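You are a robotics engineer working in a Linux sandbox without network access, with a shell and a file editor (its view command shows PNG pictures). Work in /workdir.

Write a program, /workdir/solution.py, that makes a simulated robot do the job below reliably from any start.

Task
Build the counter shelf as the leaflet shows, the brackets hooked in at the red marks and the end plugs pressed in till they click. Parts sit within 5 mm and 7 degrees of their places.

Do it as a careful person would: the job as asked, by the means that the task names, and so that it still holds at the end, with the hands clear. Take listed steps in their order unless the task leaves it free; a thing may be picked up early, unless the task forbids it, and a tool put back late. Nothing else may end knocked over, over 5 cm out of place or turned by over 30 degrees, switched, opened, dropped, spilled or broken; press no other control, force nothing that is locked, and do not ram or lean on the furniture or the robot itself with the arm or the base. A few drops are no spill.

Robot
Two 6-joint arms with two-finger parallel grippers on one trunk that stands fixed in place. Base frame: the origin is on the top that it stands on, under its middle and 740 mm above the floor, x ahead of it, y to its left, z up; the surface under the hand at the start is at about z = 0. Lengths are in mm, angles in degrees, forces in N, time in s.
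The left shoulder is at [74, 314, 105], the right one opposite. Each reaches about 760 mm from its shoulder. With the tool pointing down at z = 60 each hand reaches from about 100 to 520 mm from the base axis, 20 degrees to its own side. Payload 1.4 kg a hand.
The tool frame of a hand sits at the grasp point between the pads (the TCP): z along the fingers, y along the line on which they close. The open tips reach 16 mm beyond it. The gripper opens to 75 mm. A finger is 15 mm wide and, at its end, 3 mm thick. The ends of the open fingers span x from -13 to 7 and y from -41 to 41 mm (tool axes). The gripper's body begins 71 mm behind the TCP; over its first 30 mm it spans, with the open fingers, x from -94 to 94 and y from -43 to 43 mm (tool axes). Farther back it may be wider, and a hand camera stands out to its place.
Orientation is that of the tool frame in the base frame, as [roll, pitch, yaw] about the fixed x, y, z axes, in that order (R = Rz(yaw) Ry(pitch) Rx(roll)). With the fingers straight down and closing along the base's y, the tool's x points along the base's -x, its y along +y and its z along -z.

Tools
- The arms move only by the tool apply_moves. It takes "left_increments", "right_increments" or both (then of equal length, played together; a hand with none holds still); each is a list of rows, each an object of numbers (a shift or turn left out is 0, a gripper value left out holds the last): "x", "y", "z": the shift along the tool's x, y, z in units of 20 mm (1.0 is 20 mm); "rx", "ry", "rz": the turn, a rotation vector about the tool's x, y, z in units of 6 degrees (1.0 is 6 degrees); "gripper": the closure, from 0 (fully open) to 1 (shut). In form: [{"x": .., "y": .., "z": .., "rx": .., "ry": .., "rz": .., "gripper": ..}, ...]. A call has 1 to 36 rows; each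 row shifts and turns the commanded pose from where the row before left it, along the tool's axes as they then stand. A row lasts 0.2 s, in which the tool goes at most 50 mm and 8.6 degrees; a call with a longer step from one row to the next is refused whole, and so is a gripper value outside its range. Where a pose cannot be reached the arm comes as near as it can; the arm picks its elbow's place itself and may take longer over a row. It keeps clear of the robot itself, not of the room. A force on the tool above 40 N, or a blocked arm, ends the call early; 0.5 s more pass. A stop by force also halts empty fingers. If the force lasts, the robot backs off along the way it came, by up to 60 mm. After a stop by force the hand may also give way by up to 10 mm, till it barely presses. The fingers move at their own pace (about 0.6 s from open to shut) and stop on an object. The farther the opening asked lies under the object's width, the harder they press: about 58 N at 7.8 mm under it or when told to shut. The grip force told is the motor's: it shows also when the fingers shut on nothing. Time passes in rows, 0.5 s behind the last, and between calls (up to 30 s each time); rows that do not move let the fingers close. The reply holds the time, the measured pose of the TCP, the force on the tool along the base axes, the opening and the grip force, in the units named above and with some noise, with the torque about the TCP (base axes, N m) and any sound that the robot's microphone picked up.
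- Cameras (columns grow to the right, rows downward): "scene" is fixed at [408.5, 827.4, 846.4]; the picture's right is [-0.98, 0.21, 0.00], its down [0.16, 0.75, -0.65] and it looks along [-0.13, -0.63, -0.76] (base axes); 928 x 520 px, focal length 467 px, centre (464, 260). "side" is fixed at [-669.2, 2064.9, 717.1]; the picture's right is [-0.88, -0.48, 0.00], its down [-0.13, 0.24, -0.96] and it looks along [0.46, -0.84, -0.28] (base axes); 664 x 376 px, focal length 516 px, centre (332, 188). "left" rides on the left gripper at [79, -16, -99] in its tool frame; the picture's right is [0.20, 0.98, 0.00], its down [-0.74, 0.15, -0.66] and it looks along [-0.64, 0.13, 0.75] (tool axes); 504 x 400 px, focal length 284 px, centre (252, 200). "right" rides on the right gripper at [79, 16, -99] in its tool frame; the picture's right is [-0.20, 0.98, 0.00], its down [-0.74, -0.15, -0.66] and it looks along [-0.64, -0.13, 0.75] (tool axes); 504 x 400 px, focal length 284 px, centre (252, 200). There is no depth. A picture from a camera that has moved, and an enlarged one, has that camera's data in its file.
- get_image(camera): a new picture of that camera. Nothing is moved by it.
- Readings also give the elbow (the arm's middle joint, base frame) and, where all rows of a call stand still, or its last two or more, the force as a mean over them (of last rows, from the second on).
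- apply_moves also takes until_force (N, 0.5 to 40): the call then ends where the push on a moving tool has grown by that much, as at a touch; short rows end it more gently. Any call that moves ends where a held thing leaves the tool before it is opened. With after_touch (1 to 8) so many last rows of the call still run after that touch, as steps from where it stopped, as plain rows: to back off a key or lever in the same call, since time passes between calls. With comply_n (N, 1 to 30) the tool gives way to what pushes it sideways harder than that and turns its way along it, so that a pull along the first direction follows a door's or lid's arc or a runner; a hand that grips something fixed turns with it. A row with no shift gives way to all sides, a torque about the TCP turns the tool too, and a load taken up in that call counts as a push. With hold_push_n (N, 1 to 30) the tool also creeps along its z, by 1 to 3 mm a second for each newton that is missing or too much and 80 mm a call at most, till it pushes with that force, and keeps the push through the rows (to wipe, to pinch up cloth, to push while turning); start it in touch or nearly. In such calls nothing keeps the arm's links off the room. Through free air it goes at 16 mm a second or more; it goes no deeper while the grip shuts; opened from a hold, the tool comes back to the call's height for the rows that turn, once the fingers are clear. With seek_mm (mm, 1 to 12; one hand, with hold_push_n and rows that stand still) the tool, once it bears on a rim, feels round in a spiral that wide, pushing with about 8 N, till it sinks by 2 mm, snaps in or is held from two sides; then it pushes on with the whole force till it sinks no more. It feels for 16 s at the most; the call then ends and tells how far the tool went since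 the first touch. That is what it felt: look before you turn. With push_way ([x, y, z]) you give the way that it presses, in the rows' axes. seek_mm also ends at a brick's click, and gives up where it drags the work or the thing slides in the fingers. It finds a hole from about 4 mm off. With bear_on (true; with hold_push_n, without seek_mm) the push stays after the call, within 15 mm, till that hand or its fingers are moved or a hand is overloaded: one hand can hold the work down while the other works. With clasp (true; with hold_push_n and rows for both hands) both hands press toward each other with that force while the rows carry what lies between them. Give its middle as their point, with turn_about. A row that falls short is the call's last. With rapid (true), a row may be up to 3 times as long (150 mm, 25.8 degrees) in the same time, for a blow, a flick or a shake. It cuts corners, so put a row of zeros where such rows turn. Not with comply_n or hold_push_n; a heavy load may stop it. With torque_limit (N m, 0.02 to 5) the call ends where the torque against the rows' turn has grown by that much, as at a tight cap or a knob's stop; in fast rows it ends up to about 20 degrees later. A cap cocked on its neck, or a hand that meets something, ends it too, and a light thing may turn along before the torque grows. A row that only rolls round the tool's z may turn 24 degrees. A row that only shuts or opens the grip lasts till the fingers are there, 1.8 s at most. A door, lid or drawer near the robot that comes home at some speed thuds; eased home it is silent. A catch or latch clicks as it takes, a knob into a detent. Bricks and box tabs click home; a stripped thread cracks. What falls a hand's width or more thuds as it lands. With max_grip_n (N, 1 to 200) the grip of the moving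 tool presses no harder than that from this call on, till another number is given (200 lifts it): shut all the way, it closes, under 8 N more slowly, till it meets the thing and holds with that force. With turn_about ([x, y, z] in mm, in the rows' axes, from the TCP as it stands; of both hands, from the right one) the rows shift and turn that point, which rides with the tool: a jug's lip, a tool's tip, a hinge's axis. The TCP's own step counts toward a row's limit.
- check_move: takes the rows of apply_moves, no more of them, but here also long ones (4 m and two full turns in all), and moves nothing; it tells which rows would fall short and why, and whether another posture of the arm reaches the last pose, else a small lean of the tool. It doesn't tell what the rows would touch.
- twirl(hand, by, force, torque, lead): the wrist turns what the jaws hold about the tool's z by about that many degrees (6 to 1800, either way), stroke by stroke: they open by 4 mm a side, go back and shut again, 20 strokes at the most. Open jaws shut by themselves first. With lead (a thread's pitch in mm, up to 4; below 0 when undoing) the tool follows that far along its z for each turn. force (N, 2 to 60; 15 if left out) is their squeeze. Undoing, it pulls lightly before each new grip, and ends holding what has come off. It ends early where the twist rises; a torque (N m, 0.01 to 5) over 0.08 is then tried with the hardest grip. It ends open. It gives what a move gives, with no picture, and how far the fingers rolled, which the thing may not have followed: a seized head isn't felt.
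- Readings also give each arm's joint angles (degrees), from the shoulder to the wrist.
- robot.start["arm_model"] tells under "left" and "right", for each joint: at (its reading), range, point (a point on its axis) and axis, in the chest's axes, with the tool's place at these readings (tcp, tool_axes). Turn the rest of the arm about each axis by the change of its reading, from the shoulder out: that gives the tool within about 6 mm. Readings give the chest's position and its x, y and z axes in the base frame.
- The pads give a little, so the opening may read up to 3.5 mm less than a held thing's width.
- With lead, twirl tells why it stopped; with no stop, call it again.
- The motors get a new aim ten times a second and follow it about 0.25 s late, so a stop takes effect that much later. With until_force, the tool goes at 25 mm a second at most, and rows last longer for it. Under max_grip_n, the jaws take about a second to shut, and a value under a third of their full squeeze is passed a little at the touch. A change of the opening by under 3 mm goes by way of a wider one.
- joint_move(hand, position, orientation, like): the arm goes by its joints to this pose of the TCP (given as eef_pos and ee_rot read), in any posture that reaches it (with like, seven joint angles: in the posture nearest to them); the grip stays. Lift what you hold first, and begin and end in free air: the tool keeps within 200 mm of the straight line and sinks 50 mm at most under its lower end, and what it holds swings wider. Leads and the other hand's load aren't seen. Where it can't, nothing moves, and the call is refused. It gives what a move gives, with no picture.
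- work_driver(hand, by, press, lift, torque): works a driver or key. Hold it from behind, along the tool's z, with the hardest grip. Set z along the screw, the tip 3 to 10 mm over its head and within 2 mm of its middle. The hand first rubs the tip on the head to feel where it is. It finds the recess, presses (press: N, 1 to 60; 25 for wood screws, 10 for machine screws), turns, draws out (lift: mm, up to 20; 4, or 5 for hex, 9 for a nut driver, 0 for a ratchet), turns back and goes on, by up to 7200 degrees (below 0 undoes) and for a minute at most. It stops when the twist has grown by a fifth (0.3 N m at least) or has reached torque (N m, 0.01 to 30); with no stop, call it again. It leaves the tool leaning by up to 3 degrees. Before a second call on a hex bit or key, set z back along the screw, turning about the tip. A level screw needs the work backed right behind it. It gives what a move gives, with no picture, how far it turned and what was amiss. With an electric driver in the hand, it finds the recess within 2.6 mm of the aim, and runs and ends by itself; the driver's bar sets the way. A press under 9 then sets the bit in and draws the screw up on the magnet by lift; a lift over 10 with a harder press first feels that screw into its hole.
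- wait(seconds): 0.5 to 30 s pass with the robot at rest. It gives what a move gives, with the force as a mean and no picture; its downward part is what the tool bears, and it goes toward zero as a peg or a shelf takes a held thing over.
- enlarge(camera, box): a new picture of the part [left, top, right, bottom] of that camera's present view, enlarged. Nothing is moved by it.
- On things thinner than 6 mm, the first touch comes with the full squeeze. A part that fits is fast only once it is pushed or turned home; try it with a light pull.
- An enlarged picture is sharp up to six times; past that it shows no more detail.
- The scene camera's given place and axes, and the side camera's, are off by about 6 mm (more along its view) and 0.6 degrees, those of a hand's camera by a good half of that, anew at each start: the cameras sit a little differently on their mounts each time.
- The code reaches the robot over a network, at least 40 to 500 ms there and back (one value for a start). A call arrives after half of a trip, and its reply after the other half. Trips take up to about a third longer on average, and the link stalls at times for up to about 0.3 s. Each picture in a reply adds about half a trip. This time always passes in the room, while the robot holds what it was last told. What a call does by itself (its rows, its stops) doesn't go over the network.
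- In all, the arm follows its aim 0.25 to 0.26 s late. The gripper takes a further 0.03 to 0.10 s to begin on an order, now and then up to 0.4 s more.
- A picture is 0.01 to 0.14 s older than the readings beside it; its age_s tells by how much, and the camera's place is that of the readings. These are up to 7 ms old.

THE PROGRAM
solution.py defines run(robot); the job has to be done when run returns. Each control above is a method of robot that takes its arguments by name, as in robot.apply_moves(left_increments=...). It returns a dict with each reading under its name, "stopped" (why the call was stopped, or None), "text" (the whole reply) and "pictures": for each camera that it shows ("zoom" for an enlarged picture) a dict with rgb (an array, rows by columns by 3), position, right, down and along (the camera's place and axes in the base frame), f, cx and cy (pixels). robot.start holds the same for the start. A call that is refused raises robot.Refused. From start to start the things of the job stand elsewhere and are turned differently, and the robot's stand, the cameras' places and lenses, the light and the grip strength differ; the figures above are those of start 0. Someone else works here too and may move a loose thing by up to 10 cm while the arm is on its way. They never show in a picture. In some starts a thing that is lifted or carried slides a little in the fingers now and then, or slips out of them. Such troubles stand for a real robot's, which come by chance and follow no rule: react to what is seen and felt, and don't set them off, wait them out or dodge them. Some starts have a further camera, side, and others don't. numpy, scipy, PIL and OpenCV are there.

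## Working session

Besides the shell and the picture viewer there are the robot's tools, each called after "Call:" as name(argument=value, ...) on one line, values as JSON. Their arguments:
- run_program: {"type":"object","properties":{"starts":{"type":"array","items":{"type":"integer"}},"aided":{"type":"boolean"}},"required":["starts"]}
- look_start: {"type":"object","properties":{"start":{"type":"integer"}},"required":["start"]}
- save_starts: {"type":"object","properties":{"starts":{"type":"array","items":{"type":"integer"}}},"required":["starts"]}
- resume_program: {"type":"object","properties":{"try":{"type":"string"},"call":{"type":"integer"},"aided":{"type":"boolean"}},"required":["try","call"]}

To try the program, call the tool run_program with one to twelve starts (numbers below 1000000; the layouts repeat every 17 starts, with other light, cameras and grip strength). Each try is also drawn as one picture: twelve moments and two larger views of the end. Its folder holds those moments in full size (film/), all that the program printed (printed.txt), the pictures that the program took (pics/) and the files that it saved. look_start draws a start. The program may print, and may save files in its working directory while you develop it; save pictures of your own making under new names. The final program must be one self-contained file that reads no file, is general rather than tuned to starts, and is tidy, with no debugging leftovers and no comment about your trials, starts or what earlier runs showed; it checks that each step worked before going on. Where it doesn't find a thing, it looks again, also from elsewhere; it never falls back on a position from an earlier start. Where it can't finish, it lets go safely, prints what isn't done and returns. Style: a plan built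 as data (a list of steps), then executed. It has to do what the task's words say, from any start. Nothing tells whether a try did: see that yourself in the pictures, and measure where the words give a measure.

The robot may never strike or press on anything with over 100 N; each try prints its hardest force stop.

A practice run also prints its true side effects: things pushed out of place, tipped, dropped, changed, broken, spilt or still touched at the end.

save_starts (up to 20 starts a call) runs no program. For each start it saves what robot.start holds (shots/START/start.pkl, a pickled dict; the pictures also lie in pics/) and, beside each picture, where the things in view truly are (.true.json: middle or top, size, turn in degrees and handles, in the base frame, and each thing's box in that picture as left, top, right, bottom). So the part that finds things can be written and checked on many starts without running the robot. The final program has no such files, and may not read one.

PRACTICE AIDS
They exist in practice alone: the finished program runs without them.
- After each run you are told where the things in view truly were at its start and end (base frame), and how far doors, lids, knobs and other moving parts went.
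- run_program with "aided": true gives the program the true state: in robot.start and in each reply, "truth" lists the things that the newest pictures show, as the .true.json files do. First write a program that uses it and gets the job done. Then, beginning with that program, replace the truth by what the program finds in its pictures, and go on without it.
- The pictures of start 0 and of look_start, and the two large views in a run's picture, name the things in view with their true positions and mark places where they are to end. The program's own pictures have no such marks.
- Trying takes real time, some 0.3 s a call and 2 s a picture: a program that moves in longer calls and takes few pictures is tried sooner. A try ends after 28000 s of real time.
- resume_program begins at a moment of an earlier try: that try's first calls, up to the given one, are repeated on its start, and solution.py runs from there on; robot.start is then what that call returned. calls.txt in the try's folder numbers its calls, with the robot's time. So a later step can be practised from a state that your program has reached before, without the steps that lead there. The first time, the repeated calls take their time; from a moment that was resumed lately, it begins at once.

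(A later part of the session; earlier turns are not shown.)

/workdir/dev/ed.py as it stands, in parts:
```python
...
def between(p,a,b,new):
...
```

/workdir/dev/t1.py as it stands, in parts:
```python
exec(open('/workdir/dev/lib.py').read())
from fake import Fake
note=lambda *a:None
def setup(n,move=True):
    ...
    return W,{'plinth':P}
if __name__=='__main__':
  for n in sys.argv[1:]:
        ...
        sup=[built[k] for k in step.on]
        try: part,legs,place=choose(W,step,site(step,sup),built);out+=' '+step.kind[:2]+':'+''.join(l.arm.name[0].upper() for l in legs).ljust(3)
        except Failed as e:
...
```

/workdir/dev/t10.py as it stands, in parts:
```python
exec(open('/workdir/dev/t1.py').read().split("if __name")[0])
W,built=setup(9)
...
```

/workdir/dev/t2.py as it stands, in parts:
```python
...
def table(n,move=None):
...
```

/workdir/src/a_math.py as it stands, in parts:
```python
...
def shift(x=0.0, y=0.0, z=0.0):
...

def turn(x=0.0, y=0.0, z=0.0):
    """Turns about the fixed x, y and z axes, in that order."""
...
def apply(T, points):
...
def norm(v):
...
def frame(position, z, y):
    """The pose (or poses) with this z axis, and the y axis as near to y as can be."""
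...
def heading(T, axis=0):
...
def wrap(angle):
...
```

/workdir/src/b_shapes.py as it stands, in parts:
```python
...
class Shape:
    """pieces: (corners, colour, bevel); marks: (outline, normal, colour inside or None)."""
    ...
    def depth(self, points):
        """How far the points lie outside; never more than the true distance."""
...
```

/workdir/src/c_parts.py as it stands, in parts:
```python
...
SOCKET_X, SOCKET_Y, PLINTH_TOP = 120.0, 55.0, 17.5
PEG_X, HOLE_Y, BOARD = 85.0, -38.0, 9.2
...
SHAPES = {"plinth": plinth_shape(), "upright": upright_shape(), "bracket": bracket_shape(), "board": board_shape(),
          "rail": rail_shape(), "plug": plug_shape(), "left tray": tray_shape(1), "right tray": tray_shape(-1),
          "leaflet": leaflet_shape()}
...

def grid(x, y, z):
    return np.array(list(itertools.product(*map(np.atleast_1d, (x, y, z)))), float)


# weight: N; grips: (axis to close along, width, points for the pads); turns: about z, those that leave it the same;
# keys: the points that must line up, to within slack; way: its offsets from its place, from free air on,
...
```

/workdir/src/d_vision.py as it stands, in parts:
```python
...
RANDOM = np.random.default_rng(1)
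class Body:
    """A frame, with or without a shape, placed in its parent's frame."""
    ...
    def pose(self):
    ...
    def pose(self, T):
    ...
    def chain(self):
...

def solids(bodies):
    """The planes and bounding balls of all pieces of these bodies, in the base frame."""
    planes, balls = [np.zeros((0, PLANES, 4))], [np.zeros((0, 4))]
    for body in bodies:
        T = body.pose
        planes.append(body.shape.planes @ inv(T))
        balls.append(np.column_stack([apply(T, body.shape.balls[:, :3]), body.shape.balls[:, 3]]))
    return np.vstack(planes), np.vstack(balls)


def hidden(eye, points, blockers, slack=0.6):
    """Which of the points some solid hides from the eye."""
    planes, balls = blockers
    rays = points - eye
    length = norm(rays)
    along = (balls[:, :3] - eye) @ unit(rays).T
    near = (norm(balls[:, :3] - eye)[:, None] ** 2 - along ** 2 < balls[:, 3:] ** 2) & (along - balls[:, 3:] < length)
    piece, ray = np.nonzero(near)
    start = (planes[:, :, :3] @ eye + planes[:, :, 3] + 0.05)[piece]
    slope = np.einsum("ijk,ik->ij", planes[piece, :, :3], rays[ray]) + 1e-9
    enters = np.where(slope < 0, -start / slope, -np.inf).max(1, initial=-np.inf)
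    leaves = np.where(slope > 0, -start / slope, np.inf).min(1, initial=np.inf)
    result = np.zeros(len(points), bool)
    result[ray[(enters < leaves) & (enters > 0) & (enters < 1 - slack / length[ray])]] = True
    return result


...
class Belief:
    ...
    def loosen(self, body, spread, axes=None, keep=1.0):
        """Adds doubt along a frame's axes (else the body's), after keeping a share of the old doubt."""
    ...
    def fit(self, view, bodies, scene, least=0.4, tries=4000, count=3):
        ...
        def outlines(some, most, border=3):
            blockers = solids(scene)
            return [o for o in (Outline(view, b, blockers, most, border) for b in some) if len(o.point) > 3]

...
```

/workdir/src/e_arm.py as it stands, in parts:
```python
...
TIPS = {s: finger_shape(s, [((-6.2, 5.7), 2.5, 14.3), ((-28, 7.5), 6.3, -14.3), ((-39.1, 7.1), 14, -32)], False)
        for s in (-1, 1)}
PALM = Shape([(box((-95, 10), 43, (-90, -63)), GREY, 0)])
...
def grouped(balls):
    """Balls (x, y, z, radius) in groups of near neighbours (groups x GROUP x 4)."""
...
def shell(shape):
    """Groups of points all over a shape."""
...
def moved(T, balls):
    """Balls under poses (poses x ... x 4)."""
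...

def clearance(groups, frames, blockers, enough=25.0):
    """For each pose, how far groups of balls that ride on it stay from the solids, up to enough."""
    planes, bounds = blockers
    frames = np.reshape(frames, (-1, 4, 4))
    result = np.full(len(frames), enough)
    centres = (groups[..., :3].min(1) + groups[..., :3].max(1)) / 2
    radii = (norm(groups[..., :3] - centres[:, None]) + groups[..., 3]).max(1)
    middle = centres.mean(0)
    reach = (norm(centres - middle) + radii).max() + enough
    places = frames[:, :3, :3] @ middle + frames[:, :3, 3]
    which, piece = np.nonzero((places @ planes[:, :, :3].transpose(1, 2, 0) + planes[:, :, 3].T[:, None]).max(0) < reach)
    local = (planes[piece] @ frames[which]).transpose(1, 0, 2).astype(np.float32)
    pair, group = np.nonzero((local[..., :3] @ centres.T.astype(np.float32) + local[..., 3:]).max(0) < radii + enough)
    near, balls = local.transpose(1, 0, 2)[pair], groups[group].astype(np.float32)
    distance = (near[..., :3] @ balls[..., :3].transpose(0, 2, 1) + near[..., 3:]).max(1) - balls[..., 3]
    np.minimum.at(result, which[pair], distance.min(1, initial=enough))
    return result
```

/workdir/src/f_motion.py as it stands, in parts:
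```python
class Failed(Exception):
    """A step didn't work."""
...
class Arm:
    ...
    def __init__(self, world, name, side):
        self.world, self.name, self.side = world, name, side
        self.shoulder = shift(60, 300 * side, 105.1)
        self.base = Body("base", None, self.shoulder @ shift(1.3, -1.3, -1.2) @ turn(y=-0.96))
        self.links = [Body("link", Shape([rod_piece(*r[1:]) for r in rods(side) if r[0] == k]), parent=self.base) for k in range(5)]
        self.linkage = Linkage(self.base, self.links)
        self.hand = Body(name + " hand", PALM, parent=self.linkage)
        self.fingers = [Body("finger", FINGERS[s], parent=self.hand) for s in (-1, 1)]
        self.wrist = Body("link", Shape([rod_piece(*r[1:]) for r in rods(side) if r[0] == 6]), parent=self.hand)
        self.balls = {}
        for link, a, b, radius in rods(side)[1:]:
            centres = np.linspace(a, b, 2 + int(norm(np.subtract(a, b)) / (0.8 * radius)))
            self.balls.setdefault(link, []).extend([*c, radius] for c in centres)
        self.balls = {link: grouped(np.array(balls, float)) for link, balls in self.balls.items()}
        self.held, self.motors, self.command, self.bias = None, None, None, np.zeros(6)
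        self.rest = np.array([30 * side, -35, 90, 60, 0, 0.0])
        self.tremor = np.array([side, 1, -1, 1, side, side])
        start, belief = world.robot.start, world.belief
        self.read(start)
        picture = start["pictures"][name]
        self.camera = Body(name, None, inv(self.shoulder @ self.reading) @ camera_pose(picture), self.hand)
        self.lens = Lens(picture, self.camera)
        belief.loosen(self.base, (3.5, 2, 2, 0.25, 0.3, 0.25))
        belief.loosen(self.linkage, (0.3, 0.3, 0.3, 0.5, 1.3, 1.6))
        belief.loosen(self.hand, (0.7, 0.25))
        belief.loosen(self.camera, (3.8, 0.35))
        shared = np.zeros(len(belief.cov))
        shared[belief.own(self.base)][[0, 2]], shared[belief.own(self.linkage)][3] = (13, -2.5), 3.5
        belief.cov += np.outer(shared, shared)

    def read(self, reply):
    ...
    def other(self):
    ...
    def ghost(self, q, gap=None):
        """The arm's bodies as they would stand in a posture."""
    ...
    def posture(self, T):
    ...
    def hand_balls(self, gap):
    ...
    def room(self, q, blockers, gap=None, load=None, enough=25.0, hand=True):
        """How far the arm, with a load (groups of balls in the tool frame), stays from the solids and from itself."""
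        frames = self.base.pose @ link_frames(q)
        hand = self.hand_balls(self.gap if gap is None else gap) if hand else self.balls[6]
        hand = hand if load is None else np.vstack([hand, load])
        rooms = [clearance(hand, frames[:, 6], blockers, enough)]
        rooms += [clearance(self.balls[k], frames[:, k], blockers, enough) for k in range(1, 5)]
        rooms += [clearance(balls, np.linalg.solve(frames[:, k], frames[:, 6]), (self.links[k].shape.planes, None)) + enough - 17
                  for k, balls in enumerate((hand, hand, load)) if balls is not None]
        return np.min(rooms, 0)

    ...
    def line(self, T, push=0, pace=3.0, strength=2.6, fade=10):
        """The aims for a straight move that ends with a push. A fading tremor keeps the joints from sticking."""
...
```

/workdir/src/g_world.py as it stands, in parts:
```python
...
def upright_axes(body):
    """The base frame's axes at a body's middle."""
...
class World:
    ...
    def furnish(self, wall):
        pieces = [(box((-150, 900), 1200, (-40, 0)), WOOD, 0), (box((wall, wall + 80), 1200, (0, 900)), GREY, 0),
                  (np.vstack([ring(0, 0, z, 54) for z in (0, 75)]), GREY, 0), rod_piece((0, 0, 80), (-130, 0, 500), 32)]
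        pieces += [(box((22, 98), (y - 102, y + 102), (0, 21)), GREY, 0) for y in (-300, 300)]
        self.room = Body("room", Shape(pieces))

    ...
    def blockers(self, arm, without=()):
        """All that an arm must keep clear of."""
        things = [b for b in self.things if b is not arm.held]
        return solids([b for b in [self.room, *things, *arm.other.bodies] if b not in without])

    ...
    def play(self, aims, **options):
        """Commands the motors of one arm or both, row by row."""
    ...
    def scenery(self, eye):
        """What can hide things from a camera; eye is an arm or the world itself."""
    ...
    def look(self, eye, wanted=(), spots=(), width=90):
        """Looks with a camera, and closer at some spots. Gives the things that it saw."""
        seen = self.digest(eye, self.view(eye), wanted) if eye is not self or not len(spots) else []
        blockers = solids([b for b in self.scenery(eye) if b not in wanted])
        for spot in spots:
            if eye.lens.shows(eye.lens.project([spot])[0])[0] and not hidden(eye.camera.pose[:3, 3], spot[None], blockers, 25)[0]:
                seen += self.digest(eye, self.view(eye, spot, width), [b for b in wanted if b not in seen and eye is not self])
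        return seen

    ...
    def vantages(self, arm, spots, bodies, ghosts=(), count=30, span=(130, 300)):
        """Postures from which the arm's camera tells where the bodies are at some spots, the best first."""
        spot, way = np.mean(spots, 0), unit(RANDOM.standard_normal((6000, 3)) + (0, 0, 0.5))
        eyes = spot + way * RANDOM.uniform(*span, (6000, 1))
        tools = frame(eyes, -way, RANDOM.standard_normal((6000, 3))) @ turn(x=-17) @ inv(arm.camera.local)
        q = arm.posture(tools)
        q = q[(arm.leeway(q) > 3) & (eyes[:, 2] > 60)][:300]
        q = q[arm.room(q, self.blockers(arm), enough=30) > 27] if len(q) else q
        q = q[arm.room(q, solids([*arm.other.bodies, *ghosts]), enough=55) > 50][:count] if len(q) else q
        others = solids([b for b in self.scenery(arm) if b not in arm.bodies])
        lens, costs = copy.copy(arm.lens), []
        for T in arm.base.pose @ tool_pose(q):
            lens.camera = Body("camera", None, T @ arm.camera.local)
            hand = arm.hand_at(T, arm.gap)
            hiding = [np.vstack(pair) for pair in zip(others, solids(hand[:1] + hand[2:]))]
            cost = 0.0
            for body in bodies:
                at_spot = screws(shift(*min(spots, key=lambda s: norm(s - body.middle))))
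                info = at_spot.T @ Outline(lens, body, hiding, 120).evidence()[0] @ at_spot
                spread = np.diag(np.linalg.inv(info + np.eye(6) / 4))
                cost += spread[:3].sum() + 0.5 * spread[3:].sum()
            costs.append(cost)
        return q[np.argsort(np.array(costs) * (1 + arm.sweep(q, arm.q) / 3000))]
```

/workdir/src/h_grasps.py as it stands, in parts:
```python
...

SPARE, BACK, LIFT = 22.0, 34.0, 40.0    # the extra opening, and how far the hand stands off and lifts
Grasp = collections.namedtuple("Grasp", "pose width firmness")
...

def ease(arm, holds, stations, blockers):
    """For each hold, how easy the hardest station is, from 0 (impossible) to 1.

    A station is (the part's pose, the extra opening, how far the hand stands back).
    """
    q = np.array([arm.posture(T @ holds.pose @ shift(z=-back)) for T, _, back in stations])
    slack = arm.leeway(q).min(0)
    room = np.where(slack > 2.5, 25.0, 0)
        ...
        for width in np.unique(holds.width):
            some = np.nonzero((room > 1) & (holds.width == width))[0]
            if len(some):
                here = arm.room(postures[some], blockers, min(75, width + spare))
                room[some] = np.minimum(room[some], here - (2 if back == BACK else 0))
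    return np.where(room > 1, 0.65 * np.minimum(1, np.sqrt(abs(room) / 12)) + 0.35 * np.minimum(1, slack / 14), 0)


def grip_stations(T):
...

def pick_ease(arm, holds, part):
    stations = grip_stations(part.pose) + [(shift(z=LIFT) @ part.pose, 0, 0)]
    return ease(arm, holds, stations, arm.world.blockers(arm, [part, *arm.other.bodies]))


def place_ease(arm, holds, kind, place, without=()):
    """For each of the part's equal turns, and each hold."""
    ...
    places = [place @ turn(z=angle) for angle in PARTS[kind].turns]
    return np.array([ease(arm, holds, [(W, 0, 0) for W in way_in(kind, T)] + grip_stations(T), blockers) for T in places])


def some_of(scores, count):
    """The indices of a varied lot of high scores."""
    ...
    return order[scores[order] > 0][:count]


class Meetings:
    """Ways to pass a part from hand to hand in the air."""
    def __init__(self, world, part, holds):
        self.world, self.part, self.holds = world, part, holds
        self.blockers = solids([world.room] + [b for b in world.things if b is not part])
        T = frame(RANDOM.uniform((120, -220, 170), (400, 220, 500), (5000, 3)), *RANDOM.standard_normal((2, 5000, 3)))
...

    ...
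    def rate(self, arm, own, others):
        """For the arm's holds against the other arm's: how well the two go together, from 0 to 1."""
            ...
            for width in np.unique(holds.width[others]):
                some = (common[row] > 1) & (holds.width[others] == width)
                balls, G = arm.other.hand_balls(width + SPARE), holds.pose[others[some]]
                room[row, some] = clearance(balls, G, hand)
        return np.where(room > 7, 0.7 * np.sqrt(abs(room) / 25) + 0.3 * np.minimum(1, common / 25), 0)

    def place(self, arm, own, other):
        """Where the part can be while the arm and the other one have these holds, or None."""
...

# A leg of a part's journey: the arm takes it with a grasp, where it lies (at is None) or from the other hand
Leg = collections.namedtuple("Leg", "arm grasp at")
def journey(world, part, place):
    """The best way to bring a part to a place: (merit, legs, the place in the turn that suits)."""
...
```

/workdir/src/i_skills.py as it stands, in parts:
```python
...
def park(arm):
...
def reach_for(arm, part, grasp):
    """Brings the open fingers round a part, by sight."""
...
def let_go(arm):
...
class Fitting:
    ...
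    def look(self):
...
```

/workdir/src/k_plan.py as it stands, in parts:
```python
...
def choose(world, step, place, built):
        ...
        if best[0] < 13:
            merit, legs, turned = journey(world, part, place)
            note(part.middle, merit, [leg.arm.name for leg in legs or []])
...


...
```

View /workdir/v/m.png

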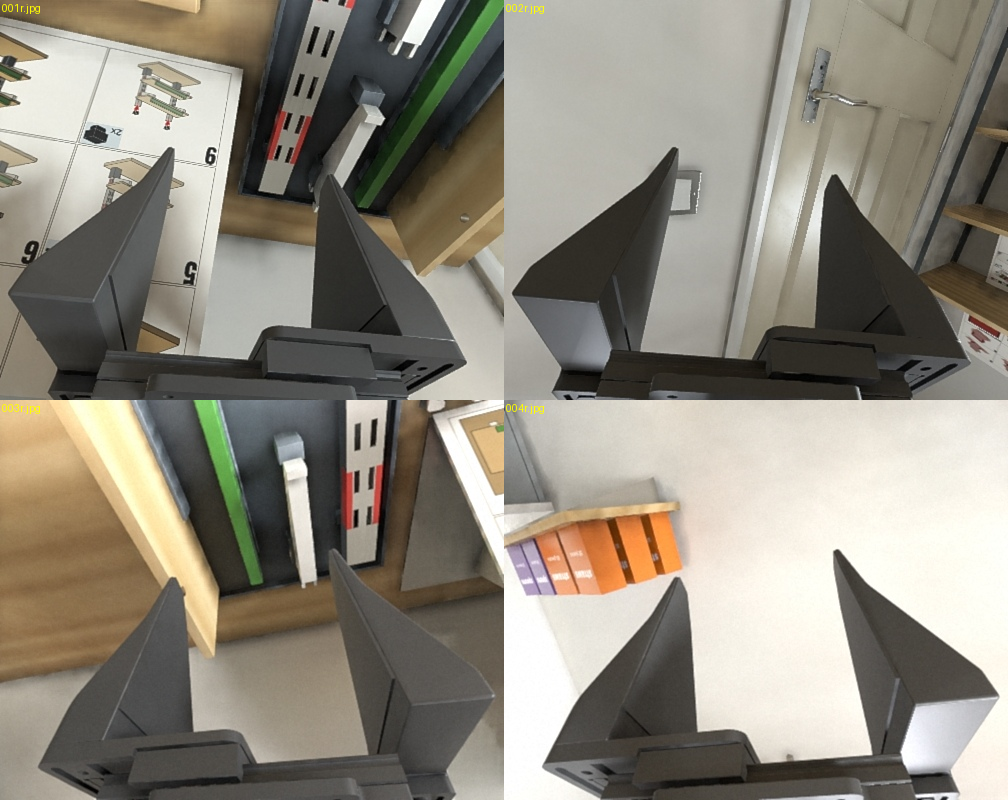

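```bash
cd /workdir && export OMP_NUM_THREADS=1 && cat > /tmp/e1.py <<'E'
import sys;sys.path.insert(0,'/workdir/dev');from ed import *
between('c_parts.py','# weight: N; grips',None,'''# weight: N; grips: (axis to close along, width, points for the pads); flats: (axis to close along, width, middle) for
# pinching it where it lies flat; turns: about z, those that leave it the same; keys: the points that must line up, to
# within slack; way: its offsets from its place, from free air on, each with the push (N) at its end and how near to it
# the keys must come
Part = collections.namedtuple("Part", "weight grips flats turns keys slack way", defaults=[(), (0,), None, None, None])
PARTS = {
    "plinth": Part(7, [(axis, width, grid((-SOCKET_X, SOCKET_X), SOCKET_Y, (48, 55))) for axis, width in ((0, 37), (1, 30.7))]),
    "upright": Part(2.2, [(0, 26.2, grid(0, 0, range(80, 221, 20))), (1, 20, grid(0, 0, range(80, 221, 35)))], (), (0,),
                    grid((-13, 13), 0, (0, 30)), (1.5, 1.5, 7),
                    [((0, 0, 62), 0, 0), ((0, 0, 38), (0, 0, -0.5), 8), ((0, 0, 0), (0, 0, -4), 3.5)]),
    "bracket": Part(0.7, [(0, 13.6, grid(0, range(-96, -5, 10), (-6, -13))), (2, 48, grid((-7, 0, 7), (-7, -4), -24))],
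                    [(2, 55 + 0.362 * y, (0, y, -27.5 - 0.181 * y)) for y in (-35, -52, -69, -86)], (0,),
                    grid(0, 9, (-8, -40)), (0.7, 3, 1.8),
                    [((0, -15, 9), 0, 0), ((0, 0, 9), (0, 1, 0), 4), ((0, 0, 0), (0, 0.5, -4), 3)]),
    "board": Part(1.8, [(2, BOARD, np.vstack([grid(range(-75, 76, 25), (-34, -24, 24, 34), 4.6), grid((-145, 145), (-34, -15, 10), 4.6)]))], (), (0,),
                  grid((-120, 120), (-48, 48), 0), (2.5, 3, 5),
                  [((0, -7, 17), 0, 0), ((0, 0, 15), (0, 0.7, 0), 7), ((0, 0, 0), (0, 0.3, -2.5), 3.5)]),
    "rail": Part(0.5, [(1, 12, grid(range(-60, 61, 20), 0, (12, 15))), (2, 20, grid(range(-50, 51, 25), (-7, 0, 7), 10))],
                 [(2, 20, (x, 0, 10)) for x in (-55, 0, 55)], (0, 180),
                 grid((-PEG_X, PEG_X), 0, -8), (1.3, 1.3, 3.5),
                 [((0, 0, 14), 0, 0), ((0, 0, 0), (0, 0, -3), 2.5)]),
    "plug": Part(0.1, [(0, 25.8, grid(0, (-3, 0, 3), (9, 12, 15))), (1, 19.8, grid((-4, 0, 4), 0, (9, 12, 15))),
                       (0, 19, grid(0, 0, -13)), (1, 13, grid(0, 0, -13))], (), (0, 180),
                 grid((-8, 8), 0, -10), (1.1, 1.1, 3),
                 [((0, 0, 15), 0, 0), ((0, 0, 2), (0, 0, -2), 4)]),
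}
''')
between('h_grasps.py','SPARE, BACK','def ease(','''SPARE, BACK, LIFT = 18.0, 34.0, 40.0    # the extra opening, and how far the hand stands off and lifts
Grasp = collections.namedtuple("Grasp", "pose width firmness rough")


def flush_grasps(kind):
    """The holds with both pads flat on the part."""
    shape = SHAPES[kind]
    pad = grid(range(-29, 8, 2), 1, range(-15, 16, 2))
    pad = pad[TIPS[1].depth(pad) < 0]
    body = np.vstack([shell(PALM), grouped(np.array([[79, 0, -100, 30.0], [-44, 0, -120, 35]]))])
    for axis, width, points in PARTS[kind].grips:
        closing, across = np.eye(3)[axis], np.eye(3)[(axis + 1) % 3]
        G = np.array([frame(point, rot(angle * closing) @ across, flip * closing) @ shift(z=-6)
                      for point in points for angle in range(0, 360, 5 if shape.radius < 30 else 10) for flip in (1, -1)])
        fingers = np.vstack([moved(shift(y=s * (width / 2 + 1.5)), shell(TIPS[s]))[0] for s in (-1, 1)])
        for T in G[(clearance(body, G, shape.planes) > 6) & (clearance(fingers, G, shape.planes) > 0.5)]:
            spots = [apply(T, pad * (1, s * (width / 2 - 0.7), 1)) for s in (-1, 1)]
            spots = min((p[shape.depth(p) < 0] for p in spots), key=len)
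            if len(spots) >= 12:
                lever = norm(np.cross(spots.mean(0) - shape.centre, closing))
                yield T, width, min(1, len(spots) / 80) ** 0.5 - lever * PARTS[kind].weight / 400, False


def rough_grasps(kind):
    """Pinches on a part that lies flat. The pads may be askew to it, so it settles between them as it will."""
    corners = SHAPES[kind].corners
    thin = np.ptp(corners, axis=0).argmin()
    half = corners[:, thin].max()
    for (axis, width, middle), side, flip, lean, rock in itertools.product(
            PARTS[kind].flats, (1, -1), (1, -1), range(-45, 46, 15), (0, -9, 9, -18, 18)):
        up = side * np.eye(3)[thin]
        T = frame(middle, -up, flip * np.eye(3)[axis]) @ turn(x=rock) @ turn(y=lean) @ shift(z=-12)
        lowest = (apply(T, grid((-7, 7), (-width / 2 - SPARE / 2 - 3, width / 2 + SPARE / 2 + 3), 16)) @ up).min()
        overlap = 2 * half - 2 - width * np.sin(np.radians(abs(rock)))
        if overlap > 2:
            yield shift(*up * (3 - half - lowest)) @ T, width, overlap / 12 - 1.2 - abs(lean) / 200, True


@functools.cache
def grasps(kind):
    """All holds on a kind of part, as arrays: the tool in the part's frame, the width, and the firmness up to 1."""
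    return Grasp(*map(np.array, zip(*flush_grasps(kind), *rough_grasps(kind))))


def some(holds, index):
    return Grasp(*(values[index] for values in holds))


''')
sub('e_arm.py','def clearance(groups, frames, blockers, enough','def clearance(groups, frames, planes, enough','    planes, bounds = blockers\n','')
sub('f_motion.py','(self.links[k].shape.planes, None)','self.links[k].shape.planes')
between('d_vision.py','def solids(','    rays = points','''def solids(bodies):
    """The planes of all pieces of these bodies, in the base frame."""
    return np.vstack([np.zeros((0, PLANES, 4))] + [body.shape.planes @ inv(body.pose) for body in bodies])


def screens(bodies):
    """The same, with a bounding ball for each piece."""
    balls = [np.column_stack([apply(b.pose, b.shape.balls[:, :3]), b.shape.balls[:, 3]]) for b in bodies]
    return solids(bodies), np.vstack([np.zeros((0, 4))] + balls)


def hidden(eye, points, blockers, slack=0.6):
    """Which of the points some screen hides from the eye."""
    planes, balls = blockers
''')
sub('d_vision.py','blockers = solids(scene)','blockers = screens(scene)')
sub('g_world.py','blockers = solids([b for b in self.scenery(eye) if b not in wanted])','blockers = screens([b for b in self.scenery(eye) if b not in wanted])',
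 'others = solids([b for b in self.scenery(arm)','others = screens([b for b in self.scenery(arm)','zip(others, solids(hand[:1]','zip(others, screens(hand[:1]',
 '''        pieces = [(box((-150, 900), 1200, (-40, 0)), WOOD, 0), (box((wall''','''        self.table = Body("table", Shape([(box((-150, 900), 1200, (-40, 0)), WOOD, 0)]))
        pieces = [(box((wall''','[self.room, *things,','[self.table, self.room, *things,')
sub('h_grasps.py','some = np.nonzero((room > 1)','part = np.nonzero((room > 1)','''            if len(some):
                here = arm.room(postures[some], blockers, min(75, width + spare))
                room[some] = np.minimum(room[some], here - (2 if back == BACK else 0))''','''            if len(part):
                here = arm.room(postures[part], blockers, min(75, width + spare))
                room[part] = np.minimum(room[part], here - (2 if back == BACK else 0))''',
 '''                some = (common[row] > 1) & (holds.width[others] == width)
                balls, G = arm.other.hand_balls(width + SPARE), holds.pose[others[some]]
                room[row, some] = clearance(balls, G, hand)''','''                alike = (common[row] > 1) & (holds.width[others] == width)
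                balls, G = arm.other.hand_balls(width + SPARE), holds.pose[others[alike]]
                room[row, alike] = clearance(balls, G, hand)''',
 'solids([world.room] + [b','solids([world.table, world.room] + [b',
 '+ grip_stations(T), blockers) for T in places])','+ grip_stations(T), blockers) for T in places]) * ~holds.rough',
 'def some_of(','def best_of(','some_of(','best_of(')
between('h_grasps.py','# A leg of a part',None,'''# A leg of a part's journey: the arm takes it with a grasp, where it lies (at is None), from the other hand, or after
# it has been put down
Leg = collections.namedtuple("Leg", "arm grasp at rests", defaults=[None, False])


class Journey:
    """Finds the best way to bring a part to a place: directly, by putting it down once, or from hand to hand."""

    def __init__(self, world, part, place):
        self.world, self.part, self.place = world, part, place
        holds, holder = grasps(part.name), world.holder(part)
        if holder:
            own = (inv(part.local), holder.gap + 0.5, 1, holder.rough)
            holds = Grasp(*(np.concatenate([[value], rest]) for value, rest in zip(own, holds)))
        self.holds, self.starts, self.ends, self.turns = holds, {}, {}, {}
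        for arm in world.arms:
            taking = 1.0 * (np.arange(len(holds.pose)) == 0) * (arm is holder) if holder else pick_ease(arm, holds, part)
            placing = place_ease(arm, holds, part.name, place, [part])
            self.starts[arm], self.ends[arm] = self.merit(taking), self.merit(1.5 * placing.max(0))
            self.turns[arm] = np.array(PARTS[part.name].turns)[placing.argmax(0)]

    def merit(self, easy):
        return np.where(easy > 0, 1 + easy + 0.5 * self.holds.firmness + 0.08 * RANDOM.random(len(easy)), -99)

    @functools.cached_property
    def meetings(self):
        return Meetings(self.world, self.part, self.holds)

    def direct(self, arm):
        value = self.starts[arm] + self.ends[arm] + 8
        yield value.max(), [(arm, value.argmax())]

    def by_table(self, arm):
        """Only a plug stands well on the table."""
        first = best_of(self.starts[arm] * ~self.holds.rough, 12)
        if self.part.name != "plug" or not len(first):
            return
        places = np.array([shift(x, y, 10) @ turn(z=a) for x, y, a in RANDOM.uniform((90, -450, 0), (420, 450, 360), (700, 3))])
        others = solids([self.world.room] + [b for b in self.world.things if b is not self.part])
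        places = places[clearance(shell(self.part.shape), places, others, 30) > 28]

        def there(hand, index, values):
            holds = some(self.holds, np.tile(index, len(places)))
            holds = holds._replace(pose=np.repeat(places, len(index), 0) @ holds.pose)
            easy = ease(hand, holds, lift_stations(np.eye(4)), self.world.blockers(hand, [self.part, *hand.other.bodies]))
            easy = easy.reshape(len(places), -1)
            return np.where(easy > 0, easy + values[index], -99)

        before = there(arm, first, self.starts[arm])
        for taker in self.world.arms:
            steep = self.holds.pose[:, 2, 2] < -0.55
            last = best_of(self.ends[taker] * steep, 16)
            if len(last):
                after = there(taker, last, self.ends[taker])
                k = (before.max(1) + after.max(1)).argmax()
                yield before[k].max() + after[k].max() + 5.8, [(arm, first[before[k].argmax()]), (taker, last[after[k].argmax()], places[k], True)]

    def across(self, arm):
        first, last = best_of(self.starts[arm], 30), best_of(self.ends[arm.other], 50)
        if len(first) and len(last):
            rating = self.meetings.rate(arm, first, last)
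            value = (self.starts[arm][first, None] + self.ends[arm.other][last] + rating + 5.8) * (rating > 0)
            for i, j in zip(*np.unravel_index(best_of(value.ravel(), 12), value.shape)):
                at = self.meetings.place(arm, first[i], last[j])
                if at is not None:
                    yield value[i, j], [(arm, first[i]), (arm.other, last[j], at)]
                    return

    def there_and_back(self, arm):
        first, last = best_of(self.starts[arm], 20), best_of(self.ends[arm], 20)
        if len(first) and len(last):
            middle = best_of(0.3 * self.holds.firmness, 200)
            ratings = [self.meetings.rate(arm, own, middle) for own in (first, last)]
            before, after = (np.where(rating > 0, rating + value[:, None], -99)
                             for rating, value in zip(ratings, (self.starts[arm][first], self.ends[arm][last])))
            value = before.max(0) + after.max(0) + 0.5 * self.holds.firmness[middle] + 3.3
            for m in best_of(value, 12):
                i, j = first[before[:, m].argmax()], last[after[:, m].argmax()]
                at = [self.meetings.place(arm, k, middle[m]) for k in (i, j)]
                if at[0] is not None and at[1] is not None:
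                    yield value[m], [(arm, i), (arm.other, middle[m], at[0]), (arm, j, at[1])]
                    return

    def best(self):
        """Its merit (0 if there is none), its legs, and the place in the turn that suits."""
        value, legs = 0, None
        for way, enough in ((self.direct, 12.3), (self.by_table, 11), (self.across, 11), (self.there_and_back, 0)):
            value, legs = max([(value, legs)] + [found for arm in self.world.arms for found in way(arm)], key=lambda f: f[0])
            if value > enough:
                arm, k, *_ = legs[-1]
                return value, [Leg(a, some(self.holds, i), *rest) for a, i, *rest in legs], self.place @ turn(z=self.turns[arm][k])
        return 0, None, None
''')
sub('h_grasps.py','''def pick_ease(arm, holds, part):
    stations = grip_stations(part.pose) + [(shift(z=LIFT) @ part.pose, 0, 0)]
    return ease(arm, holds, stations, arm''','''def lift_stations(T):
    return grip_stations(T) + [(shift(z=LIFT) @ T, 0, 0)]


def pick_ease(arm, holds, part):
    return ease(arm, holds, lift_stations(part.pose), arm''')
sub('k_plan.py','journey(world, part, place)','Journey(world, part, place).best()')
sub('f_motion.py','self.held, self.motors, self.command, self.bias = None, None, None, np.zeros(6)','self.held, self.rough, self.motors, self.command, self.bias = None, False, None, None, np.zeros(6)')
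sub('dev/t1.py',"l.arm.name[0].upper() for","(l.arm.name[0] if l.rests or l.grasp.rough else l.arm.name[0].upper()) for")
E
python3 /tmp/e1.py && (python3 dev/t1.py 3 4 9 15 11 13 & python3 dev/t1.py 7 6 5 1 8 0; wait)
```

```text
3   up:L   up:R   br:L   br:R   bo:L   ra:L   br:L   br:RL  bo:RLR ra:RL  pl:Rl  pl:Lr  9
7   up:R   up:L   br:L   br:R   bo:L   ra:L   br:L   br:--- bo:RL  ra:R   pl:Ll  pl:Rr  10
4   up:R   up:L   br:L   br:L   bo:LR  ra:L   br:L   br:R   bo:RLR ra:R   pl:Ll  pl:--- 8
6   up:R   up:L   br:L   br:R   bo:L   ra:L   br:RLR br:lR  bo:RLR ra:RL  pl:Rl  pl:Lr  13
9   up:R   up:L   br:L   br:R   bo:L   ra:L   br:L   br:R   bo:RLR ra:RLR pl:L   pl:Lr  7
5   up:R   up:L   br:L   br:R   bo:L   ra:L   br:--- br:--- bo:RLR ra:R   pl:L   pl:Rr  6
15  up:L   up:R   br:L   br:R   bo:RL  ra:R   br:L   br:R   bo:L   ra:LR  pl:Ll  pl:Rr  9
11  up:L   up:R   br:L   br:R   bo:R   ra:LR  br:L   br:R   bo:LR  ra:rL  pl:L   pl:Rr  6
1   up:R   up:L   br:L   br:R   bo:L   ra:L   br:RLR br:lR  bo:RLR ra:R   pl:Rl  pl:Lr  11
13  up:L   up:R   br:L   br:R   bo:L   ra:L   br:L   br:R   bo:RL  ra:RL  pl:Rl  pl:R   6
8   up:R   up:L   br:L   br:R   bo:R   ra:R   br:RLR br:--- bo:LR  ra:LR  pl:Rl  pl:Lr  7
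0   up:R   up:L   br:L   br:R   bo:LR  ra:R   br:L   br:R   bo:RLR ra:lR  pl:Ll  pl:Ll  8
```

```bash
cd /workdir && export OMP_NUM_THREADS=1 && cat > src/j_plinth.py <<'E'
# ---------------------------------------------------------------------------
# The plinth: both hands carry it by its sockets to where the arms can build on it
# ---------------------------------------------------------------------------

def level(x, y, z, yaw):
    return shift(x, y, z) @ turn(z=yaw)


class Carriage:
    def __init__(self, world, plinth):
        self.world, self.plinth = world, plinth
        self.blockers = solids([world.room] + [b for b in world.things if b is not plinth] + [arm.links[0] for arm in world.arms])

    def room(self, places):
        """How far the plinth stays from other things at places (x, y, z, yaw)."""
        chunks = np.array_split(places, len(places) // 400 + 1)
        return np.concatenate([clearance(shell(self.plinth.shape), [level(*p) for p in chunk], self.blockers, 20) for chunk in chunks])

    def now(self):
        return np.r_[self.plinth.pose[:2, 3], 0, heading(self.plinth.pose)]

    def strain(self, places):
        """How far places are from the one that suits the arms best: facing the robot, well ahead, near its middle."""
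        trays = np.mean([b.middle for b in self.world.things if "tray" in b.name], 0)
        x, y, _, yaw = np.transpose(places)
        return abs(x - min(trays[0] - 63, 325)) + 0.25 * abs(y - trays[1] + np.clip(trays[1], -45, 45)) + 3 * abs(wrap(yaw + 90))

    def goal(self):
        places = grid(range(230, 331, 5), range(-80, 181, 10), 0, (-90, -95, -85))
        cost = self.strain(places) + 12 * np.maximum(0, 10 - self.room(places))
        return places[cost.argmin()]

    def stops(self, goal):
        """Free places, about half way round, where the hands can change sockets."""
        places = grid(range(180, 281, 6), range(-120, 201, 16), 0, goal[3] + np.array([90, -90, 78, -78, 102, -102]))
        places = places[abs(wrap(places[:, 3] - self.now()[3])) < 110]
        score = self.room(places) - 0.02 * norm(places[:, :2] - (220, 0)) - 0.1 * abs(abs(places[:, 3] - goal[3]) - 90)
        return places[best_of((score - 1) / 5, 5)]

    def paths(self, end):
        """Free paths that lift the plinth, turn it at some hub and put it down at the end."""
        start = self.now()
        end = np.r_[end[:3], start[3] + wrap(end[3] - start[3])]
        hubs = grid(range(190, 311, 12), range(-60, 181, 24), (25, 70, 105))
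        corners = np.array([[start, (*start[:2], z, start[3]), (x, y, z, start[3]), (x, y, z, end[3]), (*end[:2], z, end[3]), end]
                            for x, y, z in hubs])
        room = np.full(len(hubs), 20.0)
        for k, share in [(2, s) for s in np.linspace(0, 1, 3 + int(abs(end[3] - start[3]) / 12))] + [(1, 0.5), (3, 0.5)]:
            free = room > 3
            room[free] = np.minimum(room[free], self.room(corners[free, k] + share * (corners[free, k + 1] - corners[free, k])))
        length = norm(np.diff(corners[:, :, :3], axis=1)).sum(1)
        for path in corners[best_of((room > 3) * (room / 4 + 8 - length / 100), 5)]:
            yield np.vstack([np.linspace(a, b, 2 + int(norm((b - a) * (1, 1, 1, 3)) / 13))[1:] for a, b in zip(path, path[1:])])

    def holds(self, path):
        """A grasp for each arm that it can keep all along the path, or None."""
        world, holds, found = self.world, grasps("plinth"), (0, None)
        poses = [self.plinth.pose] + [level(*p) for p in path[::-3][::-1]]
        stations = grip_stations(poses[0]) + [(T, 0, 0) for T in poses] + grip_stations(poses[-1])
        easy = {arm: ease(arm, holds, stations, world.blockers(arm, [self.plinth, *arm.other.bodies])) for arm in world.arms}
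        own = {arm: ease(arm, holds, grip_stations(poses[0]), solids([self.plinth])) > 0 for arm in world.arms}
        left, right = world.arms
        for side in (1, -1):
            values = [easy[arm] * own[arm] * (1 + holds.firmness) * (holds.pose[:, 0, 3] * side * arm.side > 0) for arm in world.arms]
            for i, j in itertools.product(*(best_of(2 * v, 5) for v in values)):
                if values[0][i] + values[1][j] > found[0]:
                    p, q = (arm.posture(np.array(poses) @ holds.pose[k]) for arm, k in ((left, i), (right, j)))
                    if all(left.room(a, solids(right.ghost(b)), enough=45)[0] > 40 for a, b in zip(p, q)):
                        found = values[0][i] + values[1][j], {left: some(holds, i), right: some(holds, j)}
        return found[1]

    def plan(self, goal):
        direct = [goal] if abs(wrap(goal[3] - self.now()[3])) < 125 else []
        for end in itertools.chain(direct, *(self.stops(goal) for _ in range(abs(wrap(goal[3] - self.now()[3])) > 60))):
            for path in self.paths(end):
                holds = self.holds(path)
                if holds:
                    return path, holds
        raise Failed("no way to carry the plinth")

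    def carry(self, path, holds):
        world, plinth = self.world, self.plinth
        for arm, grasp in holds.items():
            reach_for(arm, plinth, grasp)
        for arm, grasp in holds.items():
            shut_on(arm, plinth, grasp)
        tools = {arm: np.array([level(*p) for p in path]) @ grasp.pose for arm, grasp in holds.items()}
        share = (0, 0, PARTS["plinth"].weight / 2)
        try:
            world.play({arm: arm.led([arm.aim(q, share) for q in [arm.q, *arm.posture(T[:-1])]]) for arm, T in tools.items()})
            world.play({arm: arm.line(T[-1], pace=2.5, strength=2, fade=6) for arm, T in tools.items()}, rapid=True)
        finally:
            middles = [apply(arm.hand.pose @ inv(grasp.pose), (0, 0, 0)) for arm, grasp in holds.items()]
            sockets = sum(np.sign(grasp.pose[0, 3]) * arm.hand.pose[:2, 3] for arm, grasp in holds.items())
            before = sum(np.sign(grasp.pose[0, 3]) * grasp.pose[:2, 3] for grasp in holds.values())
            plinth.pose = level(*np.mean(middles, 0)[:2], plinth.pose[2, 3], np.degrees(np.angle(complex(*sockets) / complex(*before))))
            world.belief.loosen(plinth, (5, 5, 1, 0.3, 0.3, 2), upright_axes(plinth), keep=0)
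        for arm in holds:
            let_go(arm)
        for arm in holds:
            world.look(arm, [plinth])
        for arm in holds:
            park(arm)

    def run(self):
        goal = self.goal()
        for _ in range(4):
            note("plinth", self.now(), "goal", goal, self.strain([self.now(), goal]))
            if self.strain([self.now()])[0] < self.strain([goal])[0] + 22:
                return
            path, holds = self.plan(goal)
            note("carry to", path[-1], "hub", path[len(path) // 2], [(a.name, g.pose[:3, 3].round(), g.pose[:3, 2].round(1), g.width) for a, g in holds.items()])
            self.carry(path, holds)
        raise Failed("the plinth doesn't stand right")
E
cat > dev/t11.py <<'E'
exec(open('/workdir/dev/t1.py').read().split("if __name")[0])
for n in sys.argv[1:]:
    W,built=setup(int(n),False);C=Carriage(W,built['plinth']);t=time.time();g=C.goal();print(n,C.now().round(),'goal',g,C.room(g[None]).round())
    for k in range(3):
        if C.strain([C.now()])[0]<C.strain([g])[0]+22: break
        try: path,holds=C.plan(g)
        except Failed as e: print('   FAIL');break
        print('    ',path[-1].round(),'hub',path[len(path)//2].round(),len(path),C.room(path).min().round(),[(g.pose[0,3].round(),g.pose[:3,2].round(1).tolist(),g.width) for a,g in holds.items()].__repr__().replace('np.float64',''),round(time.time()-t));built['plinth'].pose=level(*path[-1])
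E
(python3 dev/t11.py 1 5 6 4 2 7 0 3 & python3 dev/t11.py 11 13 15 16 12 8 9 14 > /tmp/b; wait; cat /tmp/b)
```

```text
Traceback (most recent call last):
  File "/workdir/dev/t11.py", line 3, in <module>
    W,built=setup(int(n),False);C=Carriage(W,built['plinth']);t=time.time();g=C.goal();print(n,C.now().round(),'goal',g,C.room(g[None]).round())
                                                                              ~~~~~~^^
  File "/workdir/src/j_plinth.py", line 29, in goal
    places = grid(range(230, 331, 5), range(-80, 181, 10), 0, (-90, -95, -85))
TypeError: grid() takes 3 positional arguments but 4 were given
Traceback (most recent call last):
  File "/workdir/dev/t11.py", line 3, in <module>
    W,built=setup(int(n),False);C=Carriage(W,built['plinth']);t=time.time();g=C.goal();print(n,C.now().round(),'goal',g,C.room(g[None]).round())
                                                                              ~~~~~~^^
  File "/workdir/src/j_plinth.py", line 29, in goal
    places = grid(range(230, 331, 5), range(-80, 181, 10), 0, (-90, -95, -85))
TypeError: grid() takes 3 positional arguments but 4 were given
```

```bash
cd /workdir && export OMP_NUM_THREADS=1 && python3 - <<'E'
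import sys;sys.path.insert(0,'/workdir/dev');from ed import *
sub('c_parts.py','''def grid(x, y, z):
    return np.array(list(itertools.product(*map(np.atleast_1d, (x, y, z)))), float)''','''def grid(*ranges):
    return np.array(list(itertools.product(*map(np.atleast_1d, ranges))), float)''')
E
(python3 dev/t11.py 1 5 6 4 2 7 0 3 & python3 dev/t11.py 11 13 15 16 12 8 9 14 > /tmp/b; wait; cat /tmp/b)
```

```text
1 [221.  68.   0.  95.] goal [310.  30.   0. -90.] [14]
11 [239.   8.   0.  64.] goal [310.   0.   0. -90.] [18]Traceback (most recent call last):
  File "/workdir/dev/t11.py", line 6, in <module>
    try: path,holds=C.plan(g)
                    ~~~~~~^^^
  File "/workdir/src/j_plinth.py", line 74, in plan
    for end in itertools.chain(direct, *(self.stops(goal) for _ in range(abs(wrap(goal[3] - self.now()[3])) > 60))):
                                                                   ~~~~~^^^^^^^^^^^^^^^^^^^^^^^^^^^^^^^^^^^^^^^^^
TypeError: 'numpy.bool' object cannot be interpreted as an integer
Traceback (most recent call last):
  File "/workdir/dev/t11.py", line 6, in <module>
    try: path,holds=C.plan(g)
                    ~~~~~~^^^
  File "/workdir/src/j_plinth.py", line 74, in plan
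    for end in itertools.chain(direct, *(self.stops(goal) for _ in range(abs(wrap(goal[3] - self.now()[3])) > 60))):
                                                                   ~~~~~^^^^^^^^^^^^^^^^^^^^^^^^^^^^^^^^^^^^^^^^^
TypeError: 'numpy.bool' object cannot be interpreted as an integer
```

```bash
cd /workdir && export OMP_NUM_THREADS=1 && python3 - <<'E'
import sys;sys.path.insert(0,'/workdir/dev');from ed import *
between('j_plinth.py','        direct = [goal]','            for path in self.paths','''        angle = abs(wrap(goal[3] - self.now()[3]))
        for end in [*([goal] if angle < 125 else []), *(self.stops(goal) if angle > 60 else [])]:
''')
E
(python3 dev/t11.py 1 5 6 4 2 7 0 3 & python3 dev/t11.py 11 13 15 16 12 8 9 14 > /tmp/b; wait; cat /tmp/b)
```

```text
1 [221.  68.   0.  95.] goal [310.  30.   0. -90.] [14]
   FAIL
5 [250.  97.   0.  79.] goal [315.  30.   0. -90.] [12]
   FAIL
6 [273.  39.   0. 102.] goal [315.  30.   0. -90.] [10]
   FAIL
4 [ 274.  193.    0. -103.] goal [320. 120.   0. -90.] [10]
     [320. 120.   0. -90.] hub [286. 156.  25. -93.] 15 10 [((-120.0), [0.0, 0.8, -0.6], (37.0)), ((120.0), [0.0, 0.8, -0.6], (37.0))] 0
2 [241.  71.   0. -70.] goal [315.  30.   0. -90.] [12]
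     [315.  30.   0. -90.] hub [250.  60.  70. -90.] 25 4 [((-120.0), [0.0, 0.6, -0.8], (37.0)), ((120.0), [0.0, 0.8, -0.6], (37.0))] 0
7 [296.  70.   0. -90.] goal [315.  80.   0. -90.] [12]
0 [273. 176.   0. -91.] goal [315. 120.   0. -90.] [12]
     [315. 120.   0. -90.] hub [294. 150.  25. -90.] 12 12 [((-120.0), [0.0, 0.6, -0.8], (37.0)), ((120.0), [0.0, 0.8, -0.6], (37.0))] 0
3 [303.  22.   0. -93.] goal [315.   0.   0. -90.] [12]
     [315.   0.   0. -90.] hub [312.   6.  25. -90.] 8 12 [((-120.0), [0.0, 0.8, -0.6], (37.0)), ((120.0), [0.0, 0.8, -0.6], (37.0))] 0
11 [239.   8.   0.  64.] goal [310.   0.   0. -90.] [18]
   FAIL
13 [232. -39.   0. 112.] goal [315.   0.   0. -90.] [12]
     [234. -24.   0. 180.] hub [250. -36. 105. 150.] 38 9 [((120.0), [0.0, 0.2, -1.0], (37.0)), ((-120.0), [0.0, -0.5, -0.9], (37.0))] 0
     [234. -40.   0. 180.] hub [250. -36.  70. 180.] 17 9 [((120.0), [0.0, 0.8, -0.6], (37.0)), ((-120.0), [0.0, -0.3, -0.9], (37.0))] 1
     [234.  -8.   0. 180.] hub [237. -27.  25. 180.] 9 9 [((120.0), [0.0, 0.8, -0.6], (37.0)), ((-120.0), [0.0, -0.2, -1.0], (37.0))] 2
15 [190. -20.   0.  75.] goal [265.   0.   0. -90.] [12]
   FAIL
16 [225. -22.   0. -74.] goal [315.   0.   0. -90.] [12]
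     [315.   0.   0. -90.] hub [262. -12.  25. -90.] 16 12 [((-120.0), [0.0, 0.8, -0.6], (37.0)), ((120.0), [0.0, 0.8, -0.6], (37.0))] 0
12 [276. 101.   0. -92.] goal [320.  80.   0. -90.] [12]
     [320.  80.   0. -90.] hub [310. 108.  25. -90.] 11 12 [((-120.0), [0.0, 0.8, -0.6], (37.0)), ((120.0), [0.0, 0.8, -0.6], (37.0))] 0
8 [280.  79.   0. -85.] goal [315.  40.   0. -90.] [12]
     [315.  40.   0. -90.] hub [286.  60.  25. -90.] 11 12 [((-120.0), [0.0, 0.8, -0.6], (37.0)), ((120.0), [0.0, 0.8, -0.6], (37.0))] 0
9 [294. 151.   0. -91.] goal [315.  80.   0. -90.] [12]
     [315.  80.   0. -90.] hub [305. 111.  25. -90.] 12 12 [((-120.0), [0.0, 0.8, -0.6], (37.0)), ((120.0), [0.0, 0.8, -0.6], (37.0))] 0
14 [220.  30.   0. -74.] goal [315.   0.   0. -90.] [12]
     [315.   0.   0. -90.] hub [249.  31.  25. -90.] 17 12 [((-120.0), [0.0, 0.8, -0.6], (37.0)), ((120.0), [0.0, 0.8, -0.6], (37.0))] 0
```

```bash
cd /workdir && export OMP_NUM_THREADS=1 && cat > dev/t12.py <<'E'
exec(open('/workdir/dev/t1.py').read().split("if __name")[0])
for n in sys.argv[1:]:
    W,built=setup(int(n),False);C=Carriage(W,built['plinth']);g=C.goal();print(n,C.now().round(),'goal',g,C.room(C.now()[None]))
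    H=grasps('plinth');P=built['plinth']
    for end in C.stops(g):
        ps=list(C.paths(end));print('  end',end,C.room(end[None]),len(ps))
        for path in ps[:1]:
            poses=[P.pose]+[level(*p) for p in path[::-3][::-1]]
            for arm in W.arms:
                e=np.array([ease(arm,H,[(T,0,0)],W.blockers(arm,[P,*arm.other.bodies]))>0 for T in poses])
                for s in(1,-1): m=H.pose[:,0,3]*s>0;print('     ',arm.name,s,e[:,m].sum(1),e[:,m].all(0).sum())
            print(path[::-3][::-1].round().astype(int).tolist())
E
python3 dev/t12.py 1 15 | cut -c1-250 | head -40
```

```text
1 [221.  68.   0.  95.] goal [310.  30.   0. -90.] [20]
  end [ 216.  120.    0. -168.] [13] 5
      left 1 [45 45 47 22 13  6  6  8 41 41 28 16 16 17 33 35 35] 0
      left -1 [47 47 45 37 27 11 11 10 22 24 23 16 23 23 27 30 31] 8
      right 1 [26 25 21 10  7 20 22 16 19 24 18 17 23 21 29 27 26] 0
      right -1 [40 42 43 43 41 48 50 36 17 35 33 24 22 21 23 21 22] 2
[[221, 68, 12, 95], [221, 68, 47, 95], [221, 68, 82, 95], [224, 76, 105, 95], [226, 84, 105, 103], [226, 84, 105, 116], [226, 84, 105, 129], [226, 84, 105, 141], [226, 84, 105, 154], [226, 84, 105, 167], [226, 84, 105, 179], [226, 84, 105, 192], [216
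  end [216. 120.   0.  12.] [12] 5
      left 1 [45 45 47 30 18 14 25 34 51 51 49 48 46 43 40] 7
      left -1 [47 47 45 42 40 38 32 47 53 52 36 25 22 44 45] 6
      right 1 [26 25 21  8  6  4  4  4  2  2  2  4  6  7  9] 2
      right -1 [40 42 43 44 41 44 47 44 33 12 23 21 15 26 30] 0
[[221, 68, 12, 95], [221, 68, 47, 95], [224, 79, 70, 95], [232, 111, 70, 95], [238, 132, 70, 91], [238, 132, 70, 78], [238, 132, 70, 66], [238, 132, 70, 54], [238, 132, 70, 41], [238, 132, 70, 29], [238, 132, 70, 16], [216, 120, 70, 12], [216, 120, 3
  end [ 228.   -8.    0. -180.] [8] 5
      left 1 [45 48 32 13 36  9 12 41 46 27 16 15 10 30 38 42] 0
      left -1 [47 45 39 22 17  9  9  9 19 22 15 15 13 16 20 20] 6
      right 1 [26 22 14  7 24 28 19 16 32 32 20 25 25 34 34 33] 0
      right -1 [40 41 45 41 54 49 38 20 33 36 28 24 33 33 30 28] 4
[[221, 68, 35, 95], [221, 68, 70, 95], [221, 68, 105, 95], [238, 36, 105, 95], [238, 36, 105, 108], [238, 36, 105, 120], [238, 36, 105, 133], [238, 36, 105, 146], [238, 36, 105, 159], [238, 36, 105, 172], [236, 25, 105, 180], [228, -8, 105, 180], [22
  end [ 234.   -8.    0. -180.] [8] 5
      left 1 [45 48 32 13 36  9 12 41 46 27 16 15 11 31 40 42] 0
      left -1 [47 45 39 22 17  9  9  9 19 22 15 15 12 16 19 20] 6
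      right 1 [26 22 14  7 24 28 19 16 32 32 20 24 27 35 36 35] 0
      right -1 [40 41 45 41 54 49 38 20 33 36 28 24 33 32 32 30] 4
[[221, 68, 35, 95], [221, 68, 70, 95], [221, 68, 105, 95], [238, 36, 105, 95], [238, 36, 105, 108], [238, 36, 105, 120], [238, 36, 105, 133], [238, 36, 105, 146], [238, 36, 105, 159], [238, 36, 105, 172], [237, 25, 105, 180], [234, -8, 105, 180], [23
  end [228.  -8.   0.   0.] [8] 5
      left 1 [45 46 43 17 19 15 11 19 38 38 34 42 40 26 28 29 30] 6
      left -1 [47 46 42 31 31 21 16 29 38 35 12 13 21 23 30 34 33] 1
      right 1 [26 23 18  7  7  7  7  6  7  7 10 15 13 14 16 20 21] 4
      right -1 [40 44 44 44 39 27 33 37 14 12 21  9 11 10 31 38 36] 0
[[221, 68, 23, 95], [221, 68, 58, 95], [221, 68, 93, 95], [226, 60, 105, 91], [226, 60, 105, 78], [226, 60, 105, 65], [226, 60, 105, 52], [226, 60, 105, 39], [226, 60, 105, 26], [226, 60, 105, 13], [226, 60, 105, 0], [227, 26, 105, 0], [228, -8, 105,
15 [190. -20.   0.  75.] goal [265.   0.   0. -90.] [20]
```

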